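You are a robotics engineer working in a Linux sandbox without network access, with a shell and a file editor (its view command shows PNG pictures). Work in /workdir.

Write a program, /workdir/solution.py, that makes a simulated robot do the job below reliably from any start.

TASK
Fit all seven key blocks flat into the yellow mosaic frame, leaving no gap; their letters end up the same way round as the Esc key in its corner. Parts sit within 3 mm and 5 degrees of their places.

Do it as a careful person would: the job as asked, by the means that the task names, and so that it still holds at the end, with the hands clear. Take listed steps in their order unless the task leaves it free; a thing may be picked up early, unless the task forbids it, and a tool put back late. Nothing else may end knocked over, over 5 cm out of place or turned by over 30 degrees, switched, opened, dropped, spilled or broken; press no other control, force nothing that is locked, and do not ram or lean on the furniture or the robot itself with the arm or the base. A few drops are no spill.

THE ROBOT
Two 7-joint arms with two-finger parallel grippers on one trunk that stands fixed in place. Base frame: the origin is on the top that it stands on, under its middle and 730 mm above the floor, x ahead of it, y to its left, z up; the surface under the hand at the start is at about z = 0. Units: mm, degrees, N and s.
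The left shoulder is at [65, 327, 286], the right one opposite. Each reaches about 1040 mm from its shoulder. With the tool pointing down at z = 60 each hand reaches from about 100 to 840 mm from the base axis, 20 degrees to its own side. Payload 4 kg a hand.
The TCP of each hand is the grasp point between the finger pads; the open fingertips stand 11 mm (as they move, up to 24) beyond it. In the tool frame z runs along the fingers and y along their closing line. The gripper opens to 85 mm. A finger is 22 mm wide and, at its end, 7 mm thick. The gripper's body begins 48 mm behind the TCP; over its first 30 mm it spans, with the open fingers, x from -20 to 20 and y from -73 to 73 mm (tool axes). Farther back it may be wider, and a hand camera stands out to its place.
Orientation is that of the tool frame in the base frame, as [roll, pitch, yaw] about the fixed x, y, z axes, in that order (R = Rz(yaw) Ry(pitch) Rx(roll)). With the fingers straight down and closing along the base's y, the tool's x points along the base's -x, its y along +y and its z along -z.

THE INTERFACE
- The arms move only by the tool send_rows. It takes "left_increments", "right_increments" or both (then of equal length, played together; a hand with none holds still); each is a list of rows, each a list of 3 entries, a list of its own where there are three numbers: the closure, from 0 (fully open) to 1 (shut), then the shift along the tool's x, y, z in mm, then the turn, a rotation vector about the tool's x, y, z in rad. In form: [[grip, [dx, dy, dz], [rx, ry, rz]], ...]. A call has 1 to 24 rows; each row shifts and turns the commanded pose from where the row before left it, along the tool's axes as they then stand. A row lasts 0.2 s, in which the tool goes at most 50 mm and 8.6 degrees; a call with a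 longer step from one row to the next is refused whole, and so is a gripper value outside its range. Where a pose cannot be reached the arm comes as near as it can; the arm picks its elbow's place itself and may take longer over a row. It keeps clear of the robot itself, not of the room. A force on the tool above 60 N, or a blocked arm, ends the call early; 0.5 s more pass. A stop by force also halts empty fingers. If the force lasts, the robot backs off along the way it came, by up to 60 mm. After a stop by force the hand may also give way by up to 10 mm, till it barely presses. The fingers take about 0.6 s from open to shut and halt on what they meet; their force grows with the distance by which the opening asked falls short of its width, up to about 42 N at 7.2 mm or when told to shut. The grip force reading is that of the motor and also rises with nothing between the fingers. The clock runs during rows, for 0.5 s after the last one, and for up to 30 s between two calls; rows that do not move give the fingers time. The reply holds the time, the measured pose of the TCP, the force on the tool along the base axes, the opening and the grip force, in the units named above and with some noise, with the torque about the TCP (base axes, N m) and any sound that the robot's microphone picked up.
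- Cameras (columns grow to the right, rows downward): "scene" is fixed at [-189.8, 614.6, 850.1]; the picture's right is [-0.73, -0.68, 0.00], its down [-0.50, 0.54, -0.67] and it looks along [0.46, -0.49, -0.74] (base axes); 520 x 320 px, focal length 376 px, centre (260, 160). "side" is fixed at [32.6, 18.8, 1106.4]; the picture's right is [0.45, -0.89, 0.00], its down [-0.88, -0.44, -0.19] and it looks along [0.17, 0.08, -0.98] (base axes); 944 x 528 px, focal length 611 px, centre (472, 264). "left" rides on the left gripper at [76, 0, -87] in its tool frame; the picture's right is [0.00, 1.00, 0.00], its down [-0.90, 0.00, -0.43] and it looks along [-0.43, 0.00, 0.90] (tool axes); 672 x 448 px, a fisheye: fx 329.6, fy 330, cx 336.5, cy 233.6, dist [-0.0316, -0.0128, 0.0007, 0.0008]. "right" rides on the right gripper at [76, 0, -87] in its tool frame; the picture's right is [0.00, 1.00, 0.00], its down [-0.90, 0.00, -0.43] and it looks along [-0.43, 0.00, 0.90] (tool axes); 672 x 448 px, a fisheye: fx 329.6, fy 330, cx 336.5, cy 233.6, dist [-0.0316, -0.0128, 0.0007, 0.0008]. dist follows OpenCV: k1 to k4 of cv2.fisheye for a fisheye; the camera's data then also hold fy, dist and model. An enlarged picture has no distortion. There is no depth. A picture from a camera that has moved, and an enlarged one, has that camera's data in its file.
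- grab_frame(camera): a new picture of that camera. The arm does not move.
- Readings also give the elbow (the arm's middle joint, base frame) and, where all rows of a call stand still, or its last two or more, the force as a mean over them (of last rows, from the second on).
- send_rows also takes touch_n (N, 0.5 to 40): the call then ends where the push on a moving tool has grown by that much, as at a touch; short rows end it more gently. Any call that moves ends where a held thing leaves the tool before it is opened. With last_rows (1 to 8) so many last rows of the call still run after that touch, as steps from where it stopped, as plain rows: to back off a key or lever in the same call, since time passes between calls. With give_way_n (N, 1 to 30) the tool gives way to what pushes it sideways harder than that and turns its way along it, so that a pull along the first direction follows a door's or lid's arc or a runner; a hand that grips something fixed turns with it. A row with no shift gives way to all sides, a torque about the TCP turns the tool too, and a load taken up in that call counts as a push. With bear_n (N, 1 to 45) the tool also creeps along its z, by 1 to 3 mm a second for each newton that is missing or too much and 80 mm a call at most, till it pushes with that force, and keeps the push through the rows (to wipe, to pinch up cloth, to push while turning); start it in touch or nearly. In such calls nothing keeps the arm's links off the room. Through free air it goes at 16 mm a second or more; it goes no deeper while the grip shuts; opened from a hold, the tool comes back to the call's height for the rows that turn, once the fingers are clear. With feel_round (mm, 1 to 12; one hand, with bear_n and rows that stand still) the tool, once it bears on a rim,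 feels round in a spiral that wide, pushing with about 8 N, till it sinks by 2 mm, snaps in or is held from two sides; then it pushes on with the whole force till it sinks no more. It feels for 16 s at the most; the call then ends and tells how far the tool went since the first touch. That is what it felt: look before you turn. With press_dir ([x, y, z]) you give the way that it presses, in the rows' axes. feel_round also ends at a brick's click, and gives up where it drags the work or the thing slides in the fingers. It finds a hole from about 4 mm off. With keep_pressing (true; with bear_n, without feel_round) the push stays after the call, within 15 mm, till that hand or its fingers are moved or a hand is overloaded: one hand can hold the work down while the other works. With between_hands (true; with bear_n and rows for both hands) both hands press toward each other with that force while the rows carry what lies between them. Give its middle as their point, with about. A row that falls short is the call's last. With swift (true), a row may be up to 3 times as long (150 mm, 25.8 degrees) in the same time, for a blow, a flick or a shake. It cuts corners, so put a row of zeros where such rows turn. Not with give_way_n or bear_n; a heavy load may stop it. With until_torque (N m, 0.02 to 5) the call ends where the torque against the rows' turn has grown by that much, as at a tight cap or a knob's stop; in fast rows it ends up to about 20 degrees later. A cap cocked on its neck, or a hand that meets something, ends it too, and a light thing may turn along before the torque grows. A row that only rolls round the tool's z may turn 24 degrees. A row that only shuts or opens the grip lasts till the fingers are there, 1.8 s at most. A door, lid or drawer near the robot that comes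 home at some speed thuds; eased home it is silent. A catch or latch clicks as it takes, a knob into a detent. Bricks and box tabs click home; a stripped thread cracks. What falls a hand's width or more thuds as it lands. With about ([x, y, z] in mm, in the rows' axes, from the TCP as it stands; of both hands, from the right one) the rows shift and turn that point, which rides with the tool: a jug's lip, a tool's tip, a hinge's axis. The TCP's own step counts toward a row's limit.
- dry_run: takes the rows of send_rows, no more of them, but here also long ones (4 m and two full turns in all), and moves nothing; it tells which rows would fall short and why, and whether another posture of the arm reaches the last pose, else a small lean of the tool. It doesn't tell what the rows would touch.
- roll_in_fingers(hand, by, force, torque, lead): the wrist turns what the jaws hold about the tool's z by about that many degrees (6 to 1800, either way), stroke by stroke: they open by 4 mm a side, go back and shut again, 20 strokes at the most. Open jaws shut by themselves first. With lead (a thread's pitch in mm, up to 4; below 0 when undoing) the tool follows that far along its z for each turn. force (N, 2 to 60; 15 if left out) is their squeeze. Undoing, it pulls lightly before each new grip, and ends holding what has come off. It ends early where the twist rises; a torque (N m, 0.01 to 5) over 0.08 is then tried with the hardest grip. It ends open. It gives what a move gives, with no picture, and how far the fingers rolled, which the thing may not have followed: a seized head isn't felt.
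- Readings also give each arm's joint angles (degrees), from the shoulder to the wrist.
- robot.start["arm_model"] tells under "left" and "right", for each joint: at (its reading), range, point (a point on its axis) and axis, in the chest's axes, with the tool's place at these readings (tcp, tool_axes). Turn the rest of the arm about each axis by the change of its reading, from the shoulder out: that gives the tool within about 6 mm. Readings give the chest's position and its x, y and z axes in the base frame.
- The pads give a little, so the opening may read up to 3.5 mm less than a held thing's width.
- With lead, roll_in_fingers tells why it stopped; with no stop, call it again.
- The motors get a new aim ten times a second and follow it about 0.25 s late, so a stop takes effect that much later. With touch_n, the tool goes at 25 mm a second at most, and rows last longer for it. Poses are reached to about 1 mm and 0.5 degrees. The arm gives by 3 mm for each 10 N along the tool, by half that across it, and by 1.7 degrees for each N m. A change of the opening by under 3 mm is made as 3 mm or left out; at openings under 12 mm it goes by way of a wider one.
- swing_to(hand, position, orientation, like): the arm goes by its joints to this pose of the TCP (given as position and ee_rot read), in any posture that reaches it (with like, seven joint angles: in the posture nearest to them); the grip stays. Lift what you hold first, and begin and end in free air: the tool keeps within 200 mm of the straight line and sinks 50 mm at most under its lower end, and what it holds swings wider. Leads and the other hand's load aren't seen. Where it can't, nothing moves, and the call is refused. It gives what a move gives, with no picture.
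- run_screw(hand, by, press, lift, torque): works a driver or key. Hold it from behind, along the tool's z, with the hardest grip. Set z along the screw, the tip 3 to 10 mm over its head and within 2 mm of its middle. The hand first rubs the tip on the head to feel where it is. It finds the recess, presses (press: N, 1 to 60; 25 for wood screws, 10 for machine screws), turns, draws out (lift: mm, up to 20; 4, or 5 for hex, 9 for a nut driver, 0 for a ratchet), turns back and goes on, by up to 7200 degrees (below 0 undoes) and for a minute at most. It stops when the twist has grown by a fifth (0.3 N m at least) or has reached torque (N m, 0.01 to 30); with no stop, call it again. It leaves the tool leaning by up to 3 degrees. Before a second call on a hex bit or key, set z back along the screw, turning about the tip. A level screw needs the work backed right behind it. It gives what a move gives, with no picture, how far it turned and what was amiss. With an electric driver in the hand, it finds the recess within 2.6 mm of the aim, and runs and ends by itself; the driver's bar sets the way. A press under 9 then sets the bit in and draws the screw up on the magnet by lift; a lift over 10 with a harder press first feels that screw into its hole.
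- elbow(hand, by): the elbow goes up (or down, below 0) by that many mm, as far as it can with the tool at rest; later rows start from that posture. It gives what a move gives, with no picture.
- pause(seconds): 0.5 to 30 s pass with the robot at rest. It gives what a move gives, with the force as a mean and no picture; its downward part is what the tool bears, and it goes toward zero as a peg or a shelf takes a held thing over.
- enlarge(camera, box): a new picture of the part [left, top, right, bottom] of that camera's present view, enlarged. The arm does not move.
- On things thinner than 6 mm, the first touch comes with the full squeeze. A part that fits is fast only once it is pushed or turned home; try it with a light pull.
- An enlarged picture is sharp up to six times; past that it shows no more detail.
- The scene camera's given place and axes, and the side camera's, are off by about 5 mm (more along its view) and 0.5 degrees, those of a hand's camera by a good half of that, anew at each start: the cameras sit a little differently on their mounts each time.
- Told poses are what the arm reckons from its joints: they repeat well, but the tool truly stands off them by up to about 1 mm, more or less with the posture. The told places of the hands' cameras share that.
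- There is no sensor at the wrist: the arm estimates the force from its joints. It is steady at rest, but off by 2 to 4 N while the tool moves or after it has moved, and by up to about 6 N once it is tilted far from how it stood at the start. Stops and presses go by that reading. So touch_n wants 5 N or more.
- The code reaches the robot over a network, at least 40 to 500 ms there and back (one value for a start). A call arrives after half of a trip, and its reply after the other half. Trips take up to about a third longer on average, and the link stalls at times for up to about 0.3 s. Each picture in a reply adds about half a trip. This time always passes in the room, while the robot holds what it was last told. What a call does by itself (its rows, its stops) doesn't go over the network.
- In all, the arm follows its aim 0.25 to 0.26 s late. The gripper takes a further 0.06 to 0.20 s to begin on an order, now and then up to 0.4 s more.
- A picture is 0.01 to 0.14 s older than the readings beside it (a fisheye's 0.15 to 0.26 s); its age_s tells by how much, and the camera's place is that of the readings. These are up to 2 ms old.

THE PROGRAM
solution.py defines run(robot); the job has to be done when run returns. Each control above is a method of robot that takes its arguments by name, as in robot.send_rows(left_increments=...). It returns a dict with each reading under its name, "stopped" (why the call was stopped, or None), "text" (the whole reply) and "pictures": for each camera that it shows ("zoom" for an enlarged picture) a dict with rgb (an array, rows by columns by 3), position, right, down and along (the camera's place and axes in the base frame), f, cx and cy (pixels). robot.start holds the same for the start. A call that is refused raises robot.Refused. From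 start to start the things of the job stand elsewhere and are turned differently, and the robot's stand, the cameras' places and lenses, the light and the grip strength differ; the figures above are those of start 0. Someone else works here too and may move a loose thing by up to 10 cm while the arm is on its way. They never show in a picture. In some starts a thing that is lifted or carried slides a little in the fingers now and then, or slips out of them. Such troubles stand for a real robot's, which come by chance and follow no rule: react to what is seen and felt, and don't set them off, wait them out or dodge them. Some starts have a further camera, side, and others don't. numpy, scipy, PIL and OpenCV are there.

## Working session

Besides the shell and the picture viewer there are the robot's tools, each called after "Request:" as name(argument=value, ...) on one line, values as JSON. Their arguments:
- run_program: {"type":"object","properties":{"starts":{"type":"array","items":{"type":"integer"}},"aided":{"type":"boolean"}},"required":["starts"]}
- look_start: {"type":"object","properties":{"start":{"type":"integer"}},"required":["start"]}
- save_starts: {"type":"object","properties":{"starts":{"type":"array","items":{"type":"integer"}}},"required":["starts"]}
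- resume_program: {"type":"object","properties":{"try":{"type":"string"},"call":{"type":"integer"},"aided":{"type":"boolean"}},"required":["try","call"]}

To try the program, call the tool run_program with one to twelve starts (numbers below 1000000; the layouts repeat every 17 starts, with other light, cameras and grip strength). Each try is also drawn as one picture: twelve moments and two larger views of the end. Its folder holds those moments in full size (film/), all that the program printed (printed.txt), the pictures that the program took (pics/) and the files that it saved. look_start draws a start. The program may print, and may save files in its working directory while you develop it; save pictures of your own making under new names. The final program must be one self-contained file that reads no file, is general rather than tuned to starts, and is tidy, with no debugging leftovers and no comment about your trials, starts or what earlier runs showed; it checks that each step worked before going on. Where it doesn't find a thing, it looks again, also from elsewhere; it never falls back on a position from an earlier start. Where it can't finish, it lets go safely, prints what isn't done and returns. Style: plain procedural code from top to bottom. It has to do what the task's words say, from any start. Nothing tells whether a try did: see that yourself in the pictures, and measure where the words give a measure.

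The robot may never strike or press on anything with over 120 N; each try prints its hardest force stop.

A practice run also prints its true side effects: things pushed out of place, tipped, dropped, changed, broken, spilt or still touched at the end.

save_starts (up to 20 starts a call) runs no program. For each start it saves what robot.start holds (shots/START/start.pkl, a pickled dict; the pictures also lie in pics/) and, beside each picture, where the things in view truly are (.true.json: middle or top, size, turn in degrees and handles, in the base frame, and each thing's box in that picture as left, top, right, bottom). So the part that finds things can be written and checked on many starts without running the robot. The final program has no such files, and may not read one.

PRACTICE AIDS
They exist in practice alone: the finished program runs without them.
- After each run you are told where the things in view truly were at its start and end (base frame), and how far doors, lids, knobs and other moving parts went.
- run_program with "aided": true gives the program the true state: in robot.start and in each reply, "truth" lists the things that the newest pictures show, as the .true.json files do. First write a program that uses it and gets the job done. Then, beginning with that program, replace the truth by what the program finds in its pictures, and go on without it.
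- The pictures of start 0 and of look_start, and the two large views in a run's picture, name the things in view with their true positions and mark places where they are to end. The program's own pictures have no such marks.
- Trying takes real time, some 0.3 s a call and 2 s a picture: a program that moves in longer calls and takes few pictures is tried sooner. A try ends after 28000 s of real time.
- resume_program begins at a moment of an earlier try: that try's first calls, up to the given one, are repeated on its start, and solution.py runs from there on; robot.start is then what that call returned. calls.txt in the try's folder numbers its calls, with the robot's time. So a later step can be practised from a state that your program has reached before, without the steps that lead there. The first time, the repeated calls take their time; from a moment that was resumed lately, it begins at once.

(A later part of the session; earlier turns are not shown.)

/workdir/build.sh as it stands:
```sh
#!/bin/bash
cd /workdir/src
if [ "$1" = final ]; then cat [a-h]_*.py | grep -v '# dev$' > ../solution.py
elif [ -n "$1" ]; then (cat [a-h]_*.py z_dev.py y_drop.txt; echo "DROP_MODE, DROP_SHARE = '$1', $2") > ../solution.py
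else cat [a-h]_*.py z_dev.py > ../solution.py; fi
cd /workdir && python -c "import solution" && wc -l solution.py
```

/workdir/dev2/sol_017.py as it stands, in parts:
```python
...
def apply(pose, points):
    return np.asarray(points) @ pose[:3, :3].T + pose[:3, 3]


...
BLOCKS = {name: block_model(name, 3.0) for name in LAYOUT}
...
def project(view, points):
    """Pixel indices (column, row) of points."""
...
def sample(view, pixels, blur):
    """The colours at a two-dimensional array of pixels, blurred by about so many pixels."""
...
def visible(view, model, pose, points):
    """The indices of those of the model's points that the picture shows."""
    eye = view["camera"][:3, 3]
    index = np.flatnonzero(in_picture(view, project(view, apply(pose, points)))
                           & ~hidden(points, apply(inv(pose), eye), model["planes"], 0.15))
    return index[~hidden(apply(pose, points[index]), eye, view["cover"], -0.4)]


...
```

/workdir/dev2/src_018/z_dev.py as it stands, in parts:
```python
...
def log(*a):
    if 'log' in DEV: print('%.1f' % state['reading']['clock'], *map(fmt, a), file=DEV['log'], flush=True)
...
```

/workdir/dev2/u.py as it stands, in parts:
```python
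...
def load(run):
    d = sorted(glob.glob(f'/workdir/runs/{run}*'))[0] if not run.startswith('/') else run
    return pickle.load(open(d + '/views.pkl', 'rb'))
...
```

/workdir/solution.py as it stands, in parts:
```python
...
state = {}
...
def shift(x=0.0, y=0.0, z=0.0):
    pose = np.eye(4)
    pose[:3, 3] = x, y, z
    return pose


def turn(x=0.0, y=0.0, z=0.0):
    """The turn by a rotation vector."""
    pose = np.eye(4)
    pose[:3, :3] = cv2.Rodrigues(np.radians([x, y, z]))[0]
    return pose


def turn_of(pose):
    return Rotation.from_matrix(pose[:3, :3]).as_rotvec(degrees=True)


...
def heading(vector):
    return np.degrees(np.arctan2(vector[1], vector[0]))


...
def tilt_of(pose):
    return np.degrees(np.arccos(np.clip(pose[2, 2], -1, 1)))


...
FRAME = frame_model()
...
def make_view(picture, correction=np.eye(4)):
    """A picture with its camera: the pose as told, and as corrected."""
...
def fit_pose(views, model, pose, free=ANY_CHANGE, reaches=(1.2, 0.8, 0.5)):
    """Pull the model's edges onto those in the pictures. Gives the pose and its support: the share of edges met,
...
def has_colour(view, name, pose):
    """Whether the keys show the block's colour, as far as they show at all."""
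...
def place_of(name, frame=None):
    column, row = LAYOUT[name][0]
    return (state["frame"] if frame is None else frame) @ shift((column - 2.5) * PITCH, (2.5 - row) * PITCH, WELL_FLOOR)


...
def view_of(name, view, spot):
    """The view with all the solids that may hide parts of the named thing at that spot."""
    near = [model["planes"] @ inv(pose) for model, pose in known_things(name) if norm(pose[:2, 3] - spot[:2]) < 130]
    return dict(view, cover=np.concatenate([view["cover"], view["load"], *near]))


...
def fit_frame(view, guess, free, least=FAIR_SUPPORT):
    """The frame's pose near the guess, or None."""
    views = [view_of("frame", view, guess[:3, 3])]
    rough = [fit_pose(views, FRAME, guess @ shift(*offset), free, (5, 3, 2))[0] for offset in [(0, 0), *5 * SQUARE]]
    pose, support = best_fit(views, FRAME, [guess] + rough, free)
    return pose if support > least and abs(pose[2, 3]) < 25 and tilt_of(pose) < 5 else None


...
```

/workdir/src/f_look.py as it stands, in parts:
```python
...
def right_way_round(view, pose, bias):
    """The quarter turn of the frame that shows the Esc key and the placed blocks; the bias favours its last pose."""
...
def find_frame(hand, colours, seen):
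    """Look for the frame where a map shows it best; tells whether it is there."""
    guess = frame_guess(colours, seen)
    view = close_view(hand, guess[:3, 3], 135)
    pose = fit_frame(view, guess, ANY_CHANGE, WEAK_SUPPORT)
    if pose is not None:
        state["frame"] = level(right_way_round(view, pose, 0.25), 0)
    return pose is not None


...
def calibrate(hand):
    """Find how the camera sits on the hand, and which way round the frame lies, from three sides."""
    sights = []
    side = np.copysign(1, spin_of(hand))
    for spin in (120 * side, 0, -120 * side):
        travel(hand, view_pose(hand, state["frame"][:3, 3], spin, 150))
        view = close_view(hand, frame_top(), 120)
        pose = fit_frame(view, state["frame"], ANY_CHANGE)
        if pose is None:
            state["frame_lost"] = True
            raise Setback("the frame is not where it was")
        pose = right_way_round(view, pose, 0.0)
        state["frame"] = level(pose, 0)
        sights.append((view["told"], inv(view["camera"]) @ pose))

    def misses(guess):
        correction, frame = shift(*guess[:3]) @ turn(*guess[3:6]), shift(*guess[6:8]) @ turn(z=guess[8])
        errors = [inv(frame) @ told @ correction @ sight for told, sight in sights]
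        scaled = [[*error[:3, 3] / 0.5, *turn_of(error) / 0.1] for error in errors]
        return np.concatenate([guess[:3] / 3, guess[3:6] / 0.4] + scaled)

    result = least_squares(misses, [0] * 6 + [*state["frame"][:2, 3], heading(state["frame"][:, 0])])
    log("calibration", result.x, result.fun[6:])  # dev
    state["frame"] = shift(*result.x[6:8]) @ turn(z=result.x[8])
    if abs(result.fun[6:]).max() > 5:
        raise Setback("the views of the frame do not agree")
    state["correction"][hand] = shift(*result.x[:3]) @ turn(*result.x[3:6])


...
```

View /workdir/runs/019_start42/film.png

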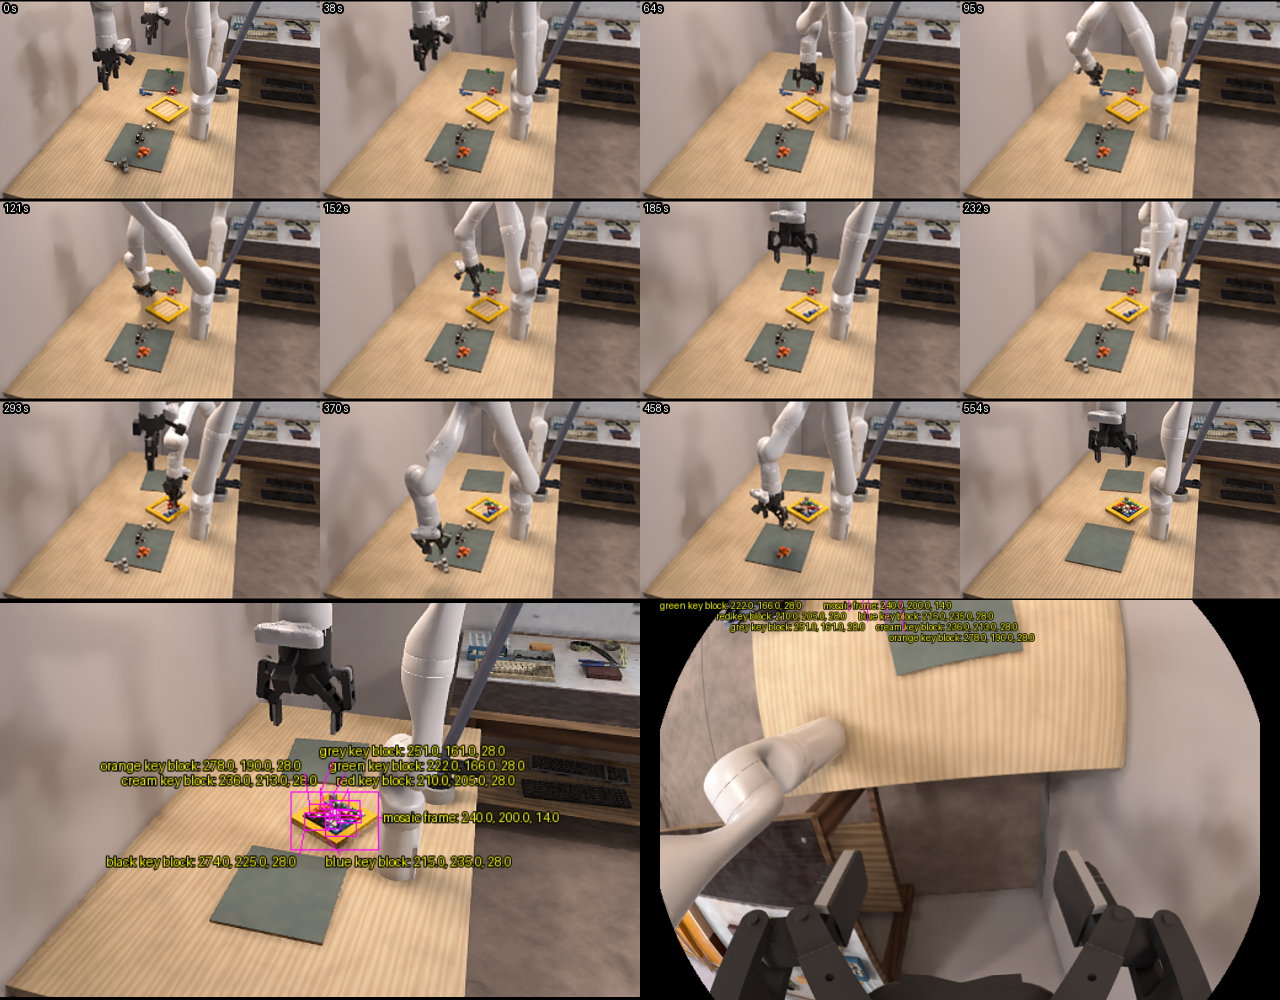

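View /workdir/runs/019_start50/film.png

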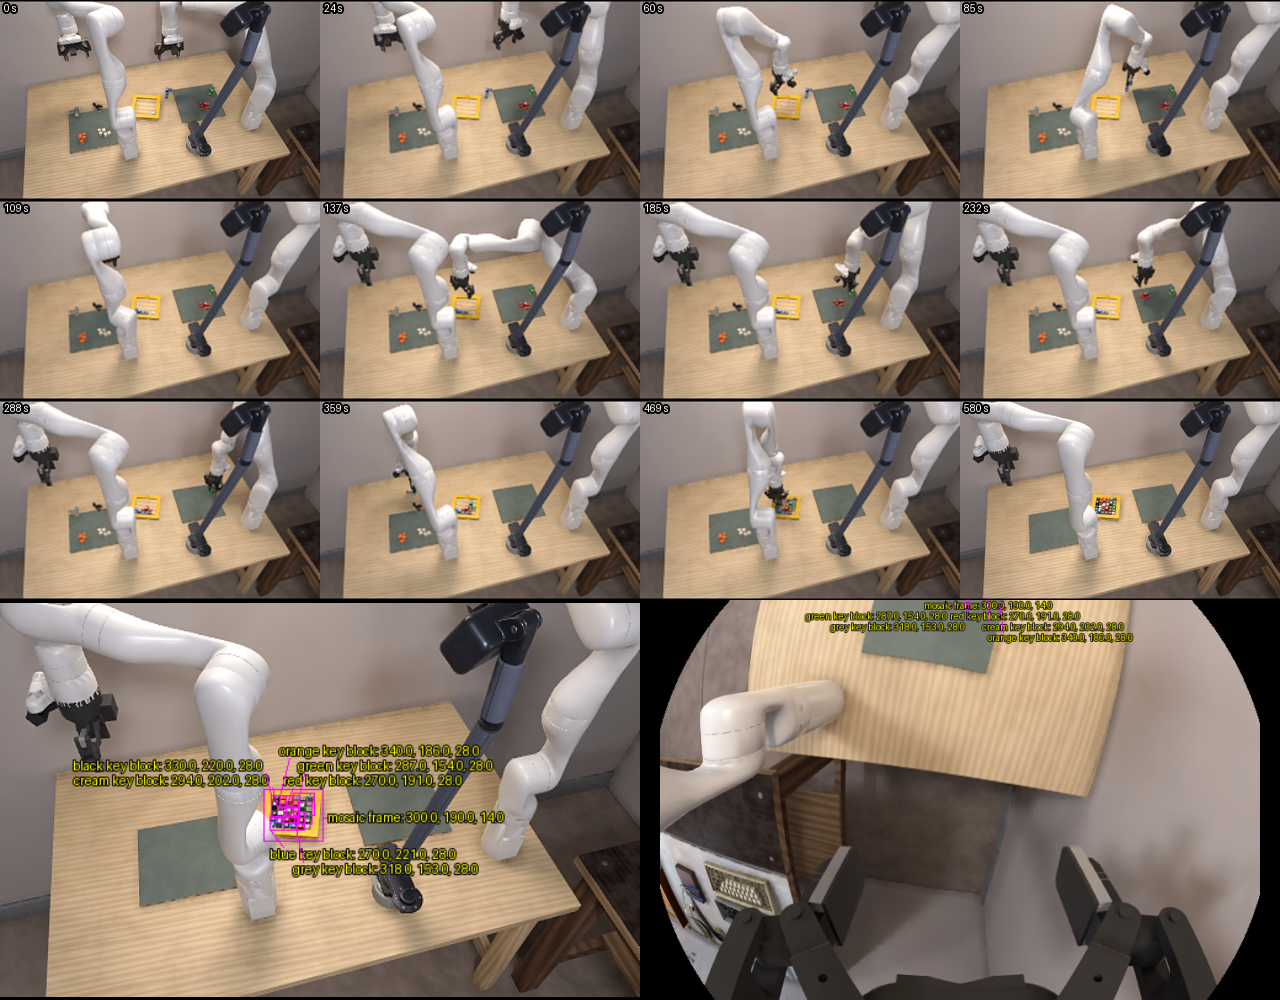

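```bash
cd /workdir && ls runs/019_start42/pics | head -80 && sed -n 55,110p runs/019_start42/calls.txt | cut -c1-150
```

```text
000_left.json
000_left.png
000_right.json
000_right.png
000_scene.json
000_scene.png
000_side.json
000_side.png
007_left.json
007_left.png
008_zoom.json
008_zoom.png
009_zoom.json
009_zoom.png
011_zoom.json
011_zoom.png
013_zoom.json
013_zoom.png
014_zoom.json
014_zoom.png
015_zoom.json
015_zoom.png
017_zoom.json
017_zoom.png
020_right.json
020_right.png
021_zoom.json
021_zoom.png
025_zoom.json
025_zoom.png
029_zoom.json
029_zoom.png
035_zoom.json
035_zoom.png
038_zoom.json
038_zoom.png
041_zoom.json
041_zoom.png
049_zoom.json
049_zoom.png
066_zoom.json
066_zoom.png
069_zoom.json
069_zoom.png
074_zoom.json
074_zoom.png
083_zoom.json
083_zoom.png
084_zoom.json
084_zoom.png
092_zoom.json
092_zoom.png
094_zoom.json
094_zoom.png
097_zoom.json
097_zoom.png
099_zoom.json
099_zoom.png
106_zoom.json
106_zoom.png
110_zoom.json
110_zoom.png
115_zoom.json
115_zoom.png
119_zoom.json
119_zoom.png
126_left.json
126_left.png
127_zoom.json
127_zoom.png
130_zoom.json
130_zoom.png
132_zoom.json
132_zoom.png
139_zoom.json
139_zoom.png
142_zoom.json
142_zoom.png
148_zoom.json
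148_zoom.png
55 141.6 s send_rows
56 141.9 s enlarge
57 143.6 s send_rows
58 146.4 s send_rows
59 148.0 s send_rows
60 149.4 s send_rows
61 152.4 s send_rows
62 155.4 s send_rows
63 155.7 s enlarge
64 156.3 s enlarge
65 158.0 s send_rows
66 160.1 s send_rows
67 162.4 s send_rows
68 163.8 s send_rows
69 165.0 s send_rows
70 167.5 s send_rows
71 167.8 s enlarge
72 170.5 s send_rows
73 170.8 s enlarge
74 174.0 s send_rows
75 174.3 s enlarge
76 176.4 s send_rows
77 176.8 s enlarge
78 182.1 s send_rows
79 185.3 s send_rows
80 185.6 s dry_run
81 189.1 s send_rows
82 192.4 s send_rows
83 192.7 s enlarge
84 196.6 s send_rows
85 199.6 s send_rows
86 199.9 s enlarge
87 203.4 s send_rows
88 205.3 s elbow
89 207.9 s send_rows
90 208.2 s enlarge
91 210.2 s send_rows
92 211.4 s send_rows
93 213.1 s send_rows
94 213.4 s enlarge
95 215.3 s send_rows
96 216.5 s send_rows
97 219.8 s send_rows
98 222.8 s send_rows
99 226.9 s send_rows
100 227.2 s grab_frame
101 228.7 s enlarge
102 232.5 s send_rows
103 232.8 s enlarge
104 235.0 s send_rows
105 235.2 s enlarge
106 240.5 s send_rows
107 243.7 s send_rows
108 244.0 s dry_run
109 247.1 s send_rows
110 250.3 s send_rows
```

```bash
cd /workdir && ls runs/019_start43/pics | wc -l && sed -n 1,100p runs/019_start43/calls.txt | cut -c1-130
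```

```text
154
1 1.6 s send_rows
2 5.2 s swing_to
3 6.4 s send_rows
4 7.3 s swing_to
5 8.8 s send_rows
6 8.9 s grab_frame
7 9.9 s enlarge
8 10.8 s enlarge
9 21.9 s enlarge
10 23.9 s enlarge
11 25.5 s enlarge
12 27.6 s enlarge
13 29.7 s enlarge
14 33.7 s send_rows
15 33.9 s grab_frame
16 34.3 s enlarge
17 39.6 s send_rows
18 42.8 s send_rows
19 43.0 s enlarge
20 46.3 s send_rows
21 48.8 s send_rows
22 48.9 s enlarge
23 52.6 s send_rows
24 54.4 s elbow
25 57.2 s send_rows
26 57.3 s enlarge
27 61.1 s send_rows
28 62.5 s elbow
29 62.6 s enlarge
30 64.5 s send_rows
31 64.6 s enlarge
32 66.4 s dry_run
33 69.7 s send_rows
34 72.1 s send_rows
35 72.2 s enlarge
36 73.5 s send_rows
37 75.9 s send_rows
38 77.4 s send_rows
39 78.8 s send_rows
40 79.8 s send_rows
41 84.5 s send_rows
42 86.5 s elbow
43 86.6 s enlarge
44 88.5 s send_rows
45 88.6 s enlarge
46 91.3 s send_rows
47 92.4 s send_rows
48 94.6 s send_rows
49 94.7 s grab_frame
50 95.0 s enlarge
51 100.7 s send_rows
52 100.8 s enlarge
53 102.7 s send_rows
54 102.8 s enlarge
55 105.4 s dry_run
56 109.3 s send_rows
57 112.3 s send_rows
58 112.4 s enlarge
59 113.7 s send_rows
60 116.2 s send_rows
61 117.6 s send_rows
62 118.8 s send_rows
63 121.4 s send_rows
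64 122.8 s elbow
65 125.3 s send_rows
66 127.0 s elbow
67 127.1 s enlarge
68 128.8 s send_rows
69 129.8 s send_rows
70 132.8 s send_rows
71 135.7 s send_rows
72 139.0 s send_rows
73 142.0 s send_rows
74 142.1 s grab_frame
75 143.9 s send_rows
76 144.0 s enlarge
77 147.2 s send_rows
78 147.3 s enlarge
79 150.9 s send_rows
80 153.8 s send_rows
81 155.0 s elbow
82 155.3 s enlarge
83 158.5 s send_rows
84 160.3 s elbow
85 162.7 s send_rows
86 164.1 s elbow
87 164.2 s enlarge
88 168.8 s send_rows
89 168.9 s enlarge
90 170.8 s send_rows
91 170.9 s enlarge
92 174.6 s send_rows
93 177.0 s send_rows
94 180.6 s send_rows
95 180.7 s enlarge
96 182.6 s send_rows
97 182.7 s enlarge
98 185.0 s dry_run
99 189.0 s send_rows
100 192.5 s send_rows
```

```bash
cd /workdir && python - <<'EOF'
from PIL import Image, ImageDraw
import os
def sheet(folder, names, out, w=420):
    ims=[]
    for n in names:
        im=Image.open(f'{folder}/pics/{n}.png').convert('RGB')
        im.thumbnail((w,w)); ImageDraw.Draw(im).text((4,4),n,fill=(255,0,255)); ims.append(im)
    S=Image.new('RGB',(w*3,w*((len(ims)+2)//3)))
    for i,im in enumerate(ims): S.paste(im,(i%3*w,i//3*w))
    S.save(out)
sheet('runs/019_start42',['106_zoom','110_zoom','115_zoom','119_zoom','126_left','127_zoom','130_zoom','132_zoom','139_zoom'],'dev2/s42.png')
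EOF
ls runs/019_start43/pics | grep png | head -50 | tr '\n' ' '
```

```text
000_left.png 000_right.png 000_scene.png 000_side.png 007_left.png 008_zoom.png 009_zoom.png 011_zoom.png 013_zoom.png 014_zoom.png 015_zoom.png 017_zoom.png 020_right.png 021_zoom.png 025_zoom.png 029_zoom.png 034_zoom.png 038_zoom.png 040_zoom.png 046_zoom.png 056_zoom.png 058_zoom.png 063_right.png 064_zoom.png 067_zoom.png 069_zoom.png 074_zoom.png 085_zoom.png 094_left.png 096_zoom.png 099_zoom.png 104_zoom.png 110_zoom.png 112_zoom.png 114_zoom.png 119_zoom.png 121_zoom.png 129_zoom.png 136_zoom.png 137_zoom.png 145_zoom.png 147_zoom.png 150_zoom.png 152_zoom.png 157_zoom.png 165_zoom.png 166_zoom.png 174_zoom.png 176_zoom.png 182_zoom.png 
```

View /workdir/dev2/s42.png

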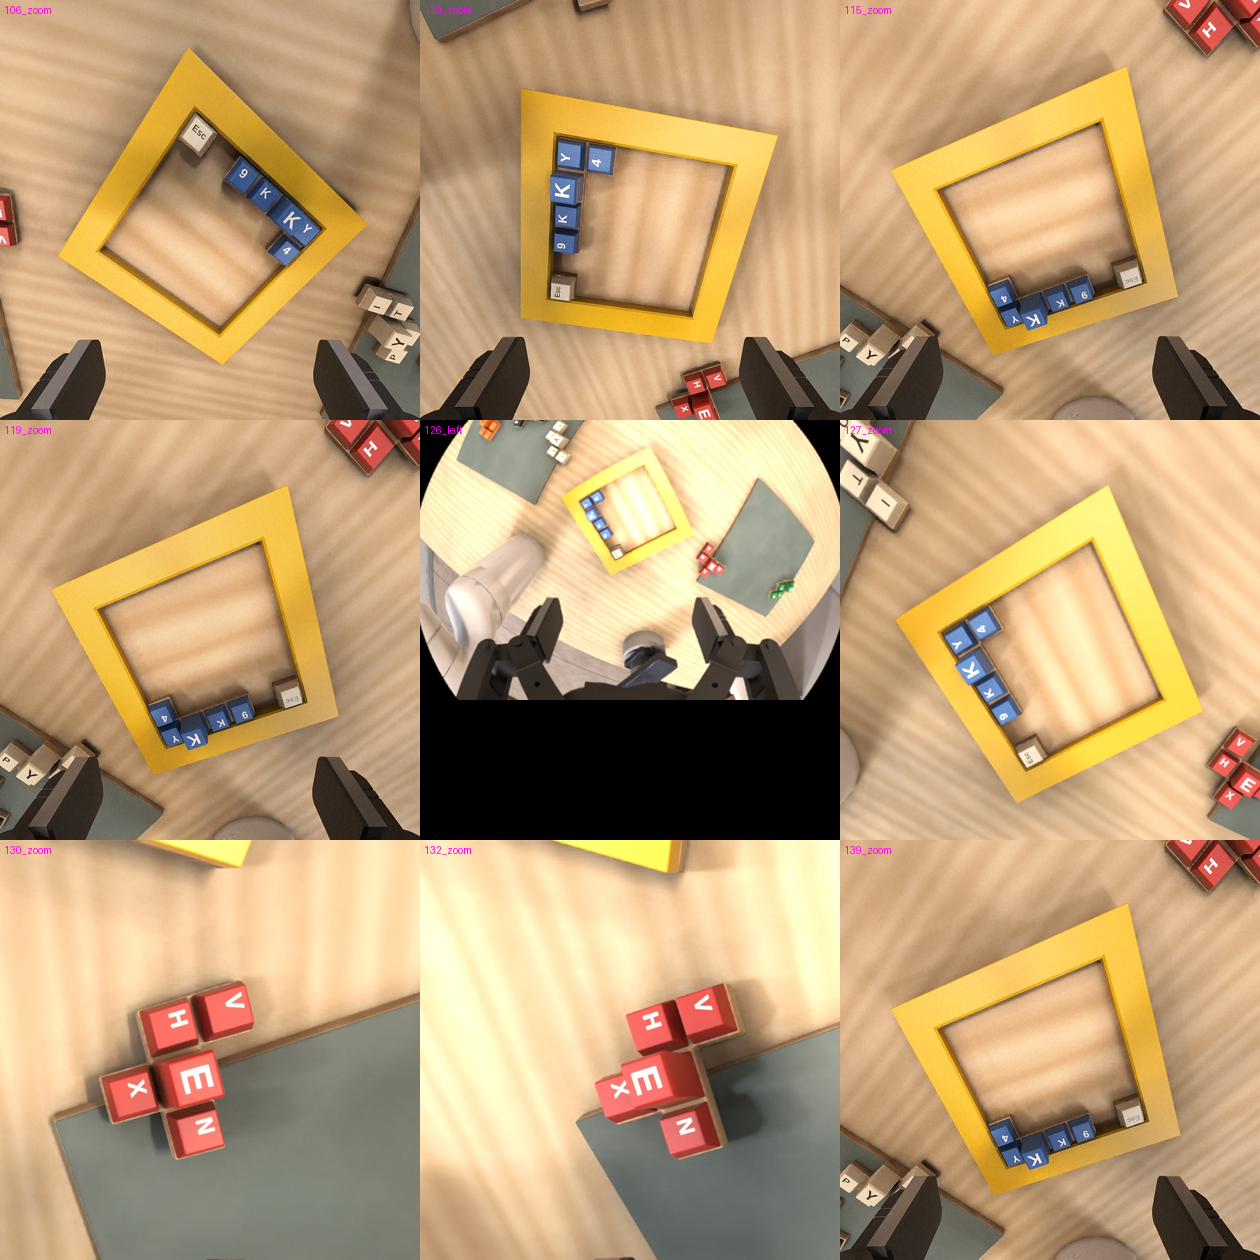

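```bash
cd /workdir && cat runs/019_start42/pics/115_zoom.json && cat > dev2/rep42.py <<'EOF'
import sys, json, numpy as np
sys.path.insert(0,'/workdir')
import solution as S
from PIL import Image
def pic(folder,n):
    d=json.load(open(f'{folder}/pics/{n}.json')); d['rgb']=np.array(Image.open(f'{folder}/pics/{n}.png').convert('RGB')); return d
F='runs/019_start42'
S.state.update(frame=S.shift(240,200,0)@S.turn(z=62),placed={'blue'},loose={})
true=S.state['frame']
for n in ['106_zoom','110_zoom','115_zoom','119_zoom','139_zoom','142_zoom','148_zoom']:
    v=S.make_view(pic(F,n)); v.update(cover=np.zeros((0,6,4)),load=np.zeros((0,6,4)))
    p=S.fit_frame(v,true,S.ANY_CHANGE,0.0)
    vv=S.view_of('frame',v,true[:3,3])
    print(n, np.round(p[:3,3],1), round(S.heading(p[:,0]),2), round(S.tilt_of(p),2), [round(S.fit_pose([vv],S.FRAME,p@S.turn(z=a))[1],2) for a in (0,90,180,270)],
      [S.has_colour(vv,'blue',S.place_of('blue',p@S.turn(z=a))) for a in (0,90,180,270)])
EOF
python dev2/rep42.py
```

```text
{"position": [279.3, 151.9, 236.0], "right": [-0.7505, -0.6609, -0.0024], "down": [-0.5974, 0.6768, 0.4301], "along": [-0.2827, 0.3242, -0.9028], "f": 495.6, "cx": 331.7, "cy": 462.2, "age_s": 0.203}106_zoom [239.7 199.6  -2.4] 62.13 0.1 [np.float64(0.76), np.float64(0.5), np.float64(0.57), np.float64(0.85)] [True, False, False, False]
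110_zoom [238.6 198.3  -2.4] 62.14 0.18 [np.float64(0.77), np.float64(0.52), np.float64(0.49), np.float64(0.77)] [False, False, False, False]
115_zoom [238.  200.   -2.3] 62.18 0.4 [np.float64(0.77), np.float64(0.51), np.float64(0.52), np.float64(0.86)] [True, False, False, False]
119_zoom [238.1 200.3  -2.1] 62.13 0.41 [np.float64(0.78), np.float64(0.52), np.float64(0.52), np.float64(0.86)] [True, False, False, False]
139_zoom [237.8 199.9  -2.3] 62.11 0.42 [np.float64(0.77), np.float64(0.52), np.float64(0.51), np.float64(0.86)] [True, False, False, False]
142_zoom [238.4 198.2  -2.3] 62.09 0.26 [np.float64(0.79), np.float64(0.52), np.float64(0.49), np.float64(0.79)] [False, False, False, False]
148_zoom [239.8 199.8  -2.2] 62.13 0.1 [np.float64(0.76), np.float64(0.5), np.float64(0.56), np.float64(0.85)] [True, False, False, False]
```

```bash
cd /workdir && grep -n -A14 'def right_way_round' dev2/sol_017.py; grep -n -A14 'def right_way_round' dev2/src_018/f_look.py; cat >> dev2/rep42.py <<'EOF'
print()
for n in ['106_zoom','110_zoom','115_zoom']:
    v=S.make_view(pic(F,n)); v.update(cover=np.zeros((0,6,4)),load=np.zeros((0,6,4)))
    p=S.fit_frame(v,true,S.ANY_CHANGE,0.0)
    vv=S.view_of('frame',v,true[:3,3]); m=S.BLOCKS['blue']
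    for view,label in ((vv,'with cover'),(v,'no cover')):
        pose=S.place_of('blue',p)
        pts=m['paint'][S.visible(view,m,pose,m['paint'])]
        if len(pts):
            c=S.sample(view,S.project(view,S.apply(pose,pts))[None],1)[0]
            t=np.median(-np.diff(c,axis=1)/(c.max(axis=1,keepdims=True)+20),axis=0)
        else: t=None
        print(n,label,len(pts),t)
EOF
python dev2/rep42.py | tail -7
```

```text
823:def right_way_round(view, pose, bias):
824-    """The quarter turn of the frame that shows the Esc key and the blocks in their places; the bias favours its last pose."""
825-    def evidence(turned):
826-        unturned = state["frame"] is not None and norm(turn_of(inv(turned) @ state["frame"])) < 45
827-        colours = sum(has_colour(view, name, place_of(name, turned)) for name in state["placed"])
828-        log("   way round", heading(turned[:, 0]), fit_pose([view], FRAME, turned)[1], colours, unturned)  # dev
829-        return fit_pose([view], FRAME, turned)[1] + colours + bias * unturned
830-
831-    return max((pose @ turn(z=angle) for angle in (0, 90, 180, 270)), key=evidence)
832-
833-
834-def find_frame(hand, colours, seen):
835-    """Look for the frame where a map shows it best; tells whether it is there."""
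836-    guess = frame_guess(colours, seen)
837-    view = close_view(hand, guess[:3, 3], 135)
67:def right_way_round(view, pose, bias):
68-    """The quarter turn of the frame that shows the Esc key and the blocks in their places; the bias favours its last pose."""
69-    view = view_of("frame", view, pose[:3, 3])
70-
71-    def evidence(turned):
72-        unturned = state["frame"] is not None and norm(turn_of(inv(turned) @ state["frame"])) < 45
73-        colours = sum(has_colour(view, name, place_of(name, turned)) for name in state["placed"])
74-        log("   way round", heading(turned[:, 0]), fit_pose([view], FRAME, turned)[1], colours, unturned)  # dev
75-        return fit_pose([view], FRAME, turned)[1] + colours + bias * unturned
76-
77-    return max((pose @ turn(z=angle) for angle in (0, 90, 180, 270)), key=evidence)
78-
79-
80-def find_frame(hand, colours, seen):
81-    """Look for the frame where a map shows it best; tells whether it is there."""

106_zoom with cover 5 [-0.14241783 -0.28317493]
106_zoom no cover 40 [-0.12386797 -0.25548694]
110_zoom with cover 4 [ 0.03092999 -0.08814336]
110_zoom no cover 40 [-0.11043232 -0.23457387]
115_zoom with cover 6 [-0.0960123  -0.24918225]
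115_zoom no cover 37 [-0.13423875 -0.2672355 ]
```

```bash
cd /workdir && cat > dev2/sheet.py <<'EOF'
import sys
from PIL import Image, ImageDraw
folder,out,*names=sys.argv[1:]
w=320; ims=[]
for n in names:
    im=Image.open(f'{folder}/pics/{n}.png').convert('RGB')
    im.thumbnail((w,w)); ImageDraw.Draw(im).text((4,4),n,fill=(255,0,255)); ims.append(im)
S=Image.new('RGB',(w*4,w*((len(ims)+3)//4)))
for i,im in enumerate(ims): S.paste(im,(i%4*w,i//4*w))
S.save(out)
EOF
python dev2/sheet.py runs/019_start43 dev2/s43.png 040_zoom 046_zoom 056_zoom 058_zoom 063_right 064_zoom 069_zoom 074_zoom 085_zoom 094_left 096_zoom 099_zoom
```

```text
(no output)
```

View /workdir/dev2/s43.png

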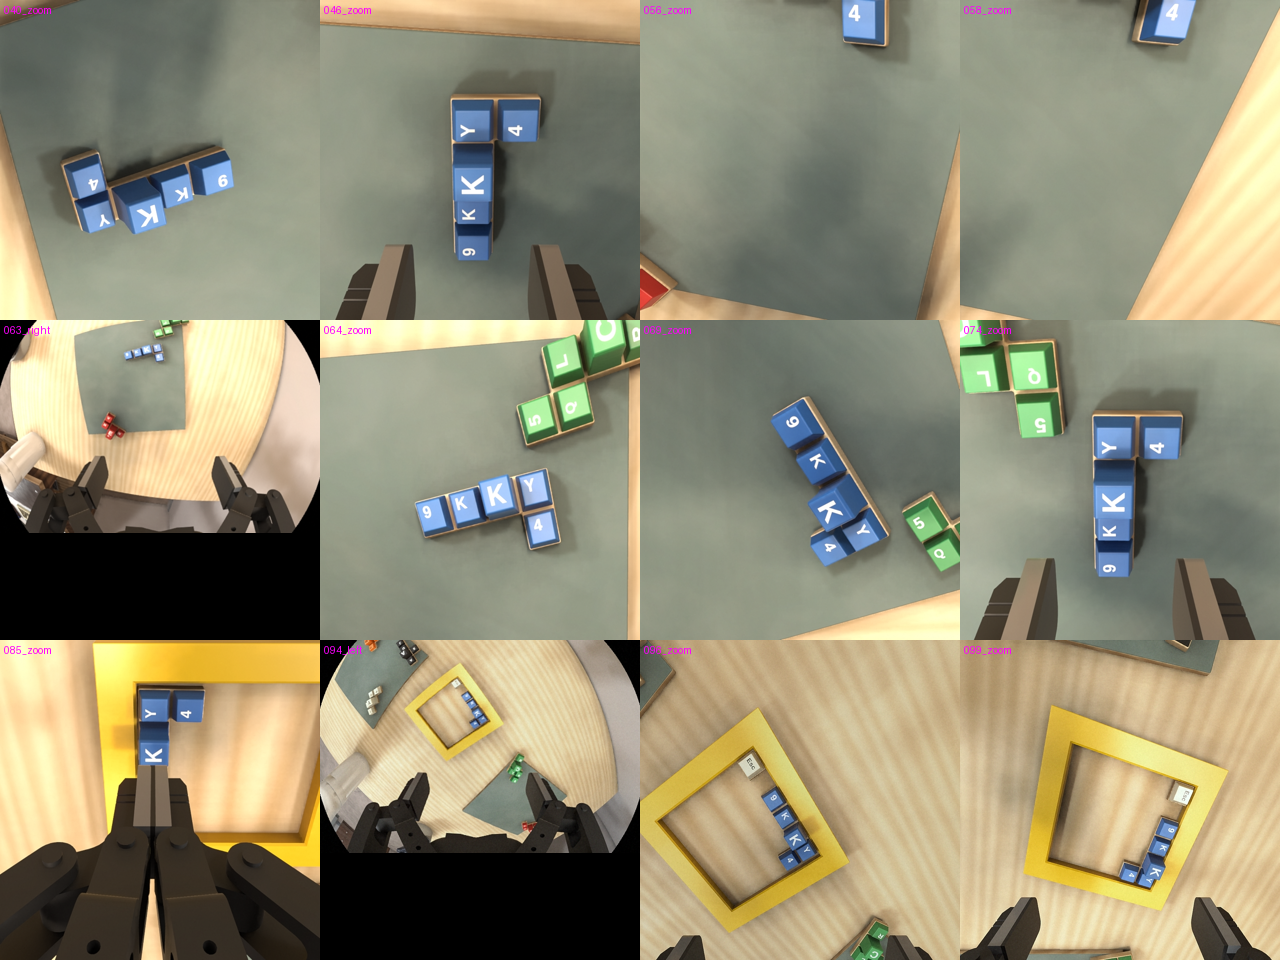

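```bash
cd /workdir && cp -r src dev2/src_019 && python - <<'EOF'
p='src/f_look.py'
s=open(p).read()
a=s.index('def right_way_round'); b=s.index('def find_frame')
s=s[:a]+'''def right_way_round(view, pose):
    """The quarter turn of the frame that shows the Esc key and the placed blocks; one already settled is favoured."""
    loose = [BLOCKS[name]["planes"] @ inv(block) for name, block in state["loose"].items()]
    view = dict(view, cover=np.concatenate([view["cover"], view["load"], *loose]))

    def evidence(turned):
        settled = bool(state["correction"]) and norm(turn_of(inv(turned) @ state["frame"])) < 45
        colours = sum(has_colour(view, name, place_of(name, turned)) for name in state["placed"])
        log("   way round", heading(turned[:, 0]), fit_pose([view], FRAME, turned)[1], colours, settled)  # dev
        return fit_pose([view], FRAME, turned)[1] + colours + 0.25 * settled

    return max((pose @ turn(z=angle) for angle in (0, 90, 180, 270)), key=evidence)


'''+s[b:]
for old,new in (('right_way_round(view, pose, 0.25)','right_way_round(view, pose)'),('right_way_round(view, pose, 0.0)','right_way_round(view, pose)')):
    assert s.count(old)==1; s=s.replace(old,new)
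open(p,'w').write(s)
EOF
./build.sh final && awk 'length>120' solution.py | wc -l && grep -n 'right_way_round' solution.py && cat > dev2/rep42b.py <<'EOF'
import sys, json, numpy as np
sys.path.insert(0,'/workdir')
import solution as S
from PIL import Image
def pic(folder,n):
    d=json.load(open(f'{folder}/pics/{n}.json')); d['rgb']=np.array(Image.open(f'{folder}/pics/{n}.png').convert('RGB')); return d
F='runs/019_start42'
true=S.shift(240,200,0)@S.turn(z=62)
for placed,names in (({'blue'},['106_zoom','110_zoom','115_zoom','119_zoom','127_zoom','139_zoom','142_zoom','148_zoom']),(set(),['029_zoom','035_zoom','025_zoom'])):
  for n in names:
    out=[]
    for corr,prior in (({},0),({'left':1},0),({'left':1},90),({'left':1},180),({'left':1},270)):
        S.state.update(frame=true@S.turn(z=prior),placed=placed,loose={},correction=corr)
        v=S.make_view(pic(F,n)); v.update(cover=np.zeros((0,6,4)),load=np.zeros((0,6,4)))
        p=S.fit_frame(v,S.state['frame'],S.ANY_CHANGE,0.0)
        out.append(round(S.heading(S.right_way_round(v,p)[:,0])))
    print(n,placed,out,[round(float(S.fit_pose([v],S.FRAME,p@S.turn(z=90+a))[1]),2) for a in (0,90,180,270)])
EOF
python dev2/rep42b.py
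```

```text
1482 solution.py
0
838:def right_way_round(view, pose):
857:        state["frame"] = level(right_way_round(view, pose), 0)
885:        pose = right_way_round(view, pose)
106_zoom {'blue'} [62, 62, 62, 62, 62] [0.76, 0.49, 0.56, 0.73]
110_zoom {'blue'} [62, 62, 62, 62, 62] [0.75, 0.5, 0.48, 0.77]
115_zoom {'blue'} [62, 62, 62, 62, 62] [0.73, 0.47, 0.49, 0.7]
119_zoom {'blue'} [62, 62, 62, 62, 62] [0.74, 0.49, 0.48, 0.71]
127_zoom {'blue'} [62, 62, 62, 62, 62] [0.73, 0.52, 0.48, 0.77]
139_zoom {'blue'} [62, 62, 62, 62, 62] [0.74, 0.48, 0.47, 0.71]
142_zoom {'blue'} [62, 62, 62, 62, 62] [0.78, 0.51, 0.48, 0.78]
148_zoom {'blue'} [62, 62, 62, 62, 62] [0.75, 0.49, 0.55, 0.7]
029_zoom set() [62, 62, 152, 62, -28] [0.76, 0.51, 0.5, 0.53]
035_zoom set() [62, 62, 152, -118, -28] [0.74, 0.5, 0.54, 0.49]
025_zoom set() [62, 62, 152, -118, -28] [0.74, 0.51, 0.51, 0.52]
```

```bash
cd /workdir && sed -i 's/+ 0.25 \* settled/+ 0.15 * settled/' src/f_look.py && ./build.sh final && python dev2/rep42b.py && sed -n 836,852p solution.py && cp solution.py dev2/final_020.py && md5sum solution.py
```

```text
1482 solution.py
106_zoom {'blue'} [62, 62, 62, 62, 62] [0.76, 0.49, 0.56, 0.73]
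110_zoom {'blue'} [62, 62, 62, 62, 62] [0.75, 0.5, 0.48, 0.77]
115_zoom {'blue'} [62, 62, 62, 62, 62] [0.73, 0.47, 0.49, 0.7]
119_zoom {'blue'} [62, 62, 62, 62, 62] [0.74, 0.49, 0.48, 0.71]
127_zoom {'blue'} [62, 62, 62, 62, 62] [0.73, 0.52, 0.48, 0.77]
139_zoom {'blue'} [62, 62, 62, 62, 62] [0.74, 0.48, 0.47, 0.71]
142_zoom {'blue'} [62, 62, 62, 62, 62] [0.78, 0.51, 0.48, 0.78]
148_zoom {'blue'} [62, 62, 62, 62, 62] [0.75, 0.49, 0.55, 0.7]
029_zoom set() [62, 62, 62, 62, 62] [0.76, 0.51, 0.5, 0.53]
035_zoom set() [62, 62, 62, 62, 62] [0.74, 0.5, 0.54, 0.49]
025_zoom set() [62, 62, 62, 62, 62] [0.74, 0.51, 0.51, 0.52]


def right_way_round(view, pose):
    """The quarter turn of the frame that shows the Esc key and the placed blocks; one already settled is favoured."""
    loose = [BLOCKS[name]["planes"] @ inv(block) for name, block in state["loose"].items()]
    view = dict(view, cover=np.concatenate([view["cover"], view["load"], *loose]))

    def evidence(turned):
        settled = bool(state["correction"]) and norm(turn_of(inv(turned) @ state["frame"])) < 45
        colours = sum(has_colour(view, name, place_of(name, turned)) for name in state["placed"])
        return fit_pose([view], FRAME, turned)[1] + colours + 0.15 * settled

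    return max((pose @ turn(z=angle) for angle in (0, 90, 180, 270)), key=evidence)


def find_frame(hand, colours, seen):
    """Look for the frame where a map shows it best; tells whether it is there."""
0a28d3aa88f4a4a46dfe49fc9b749a0f  solution.py
```

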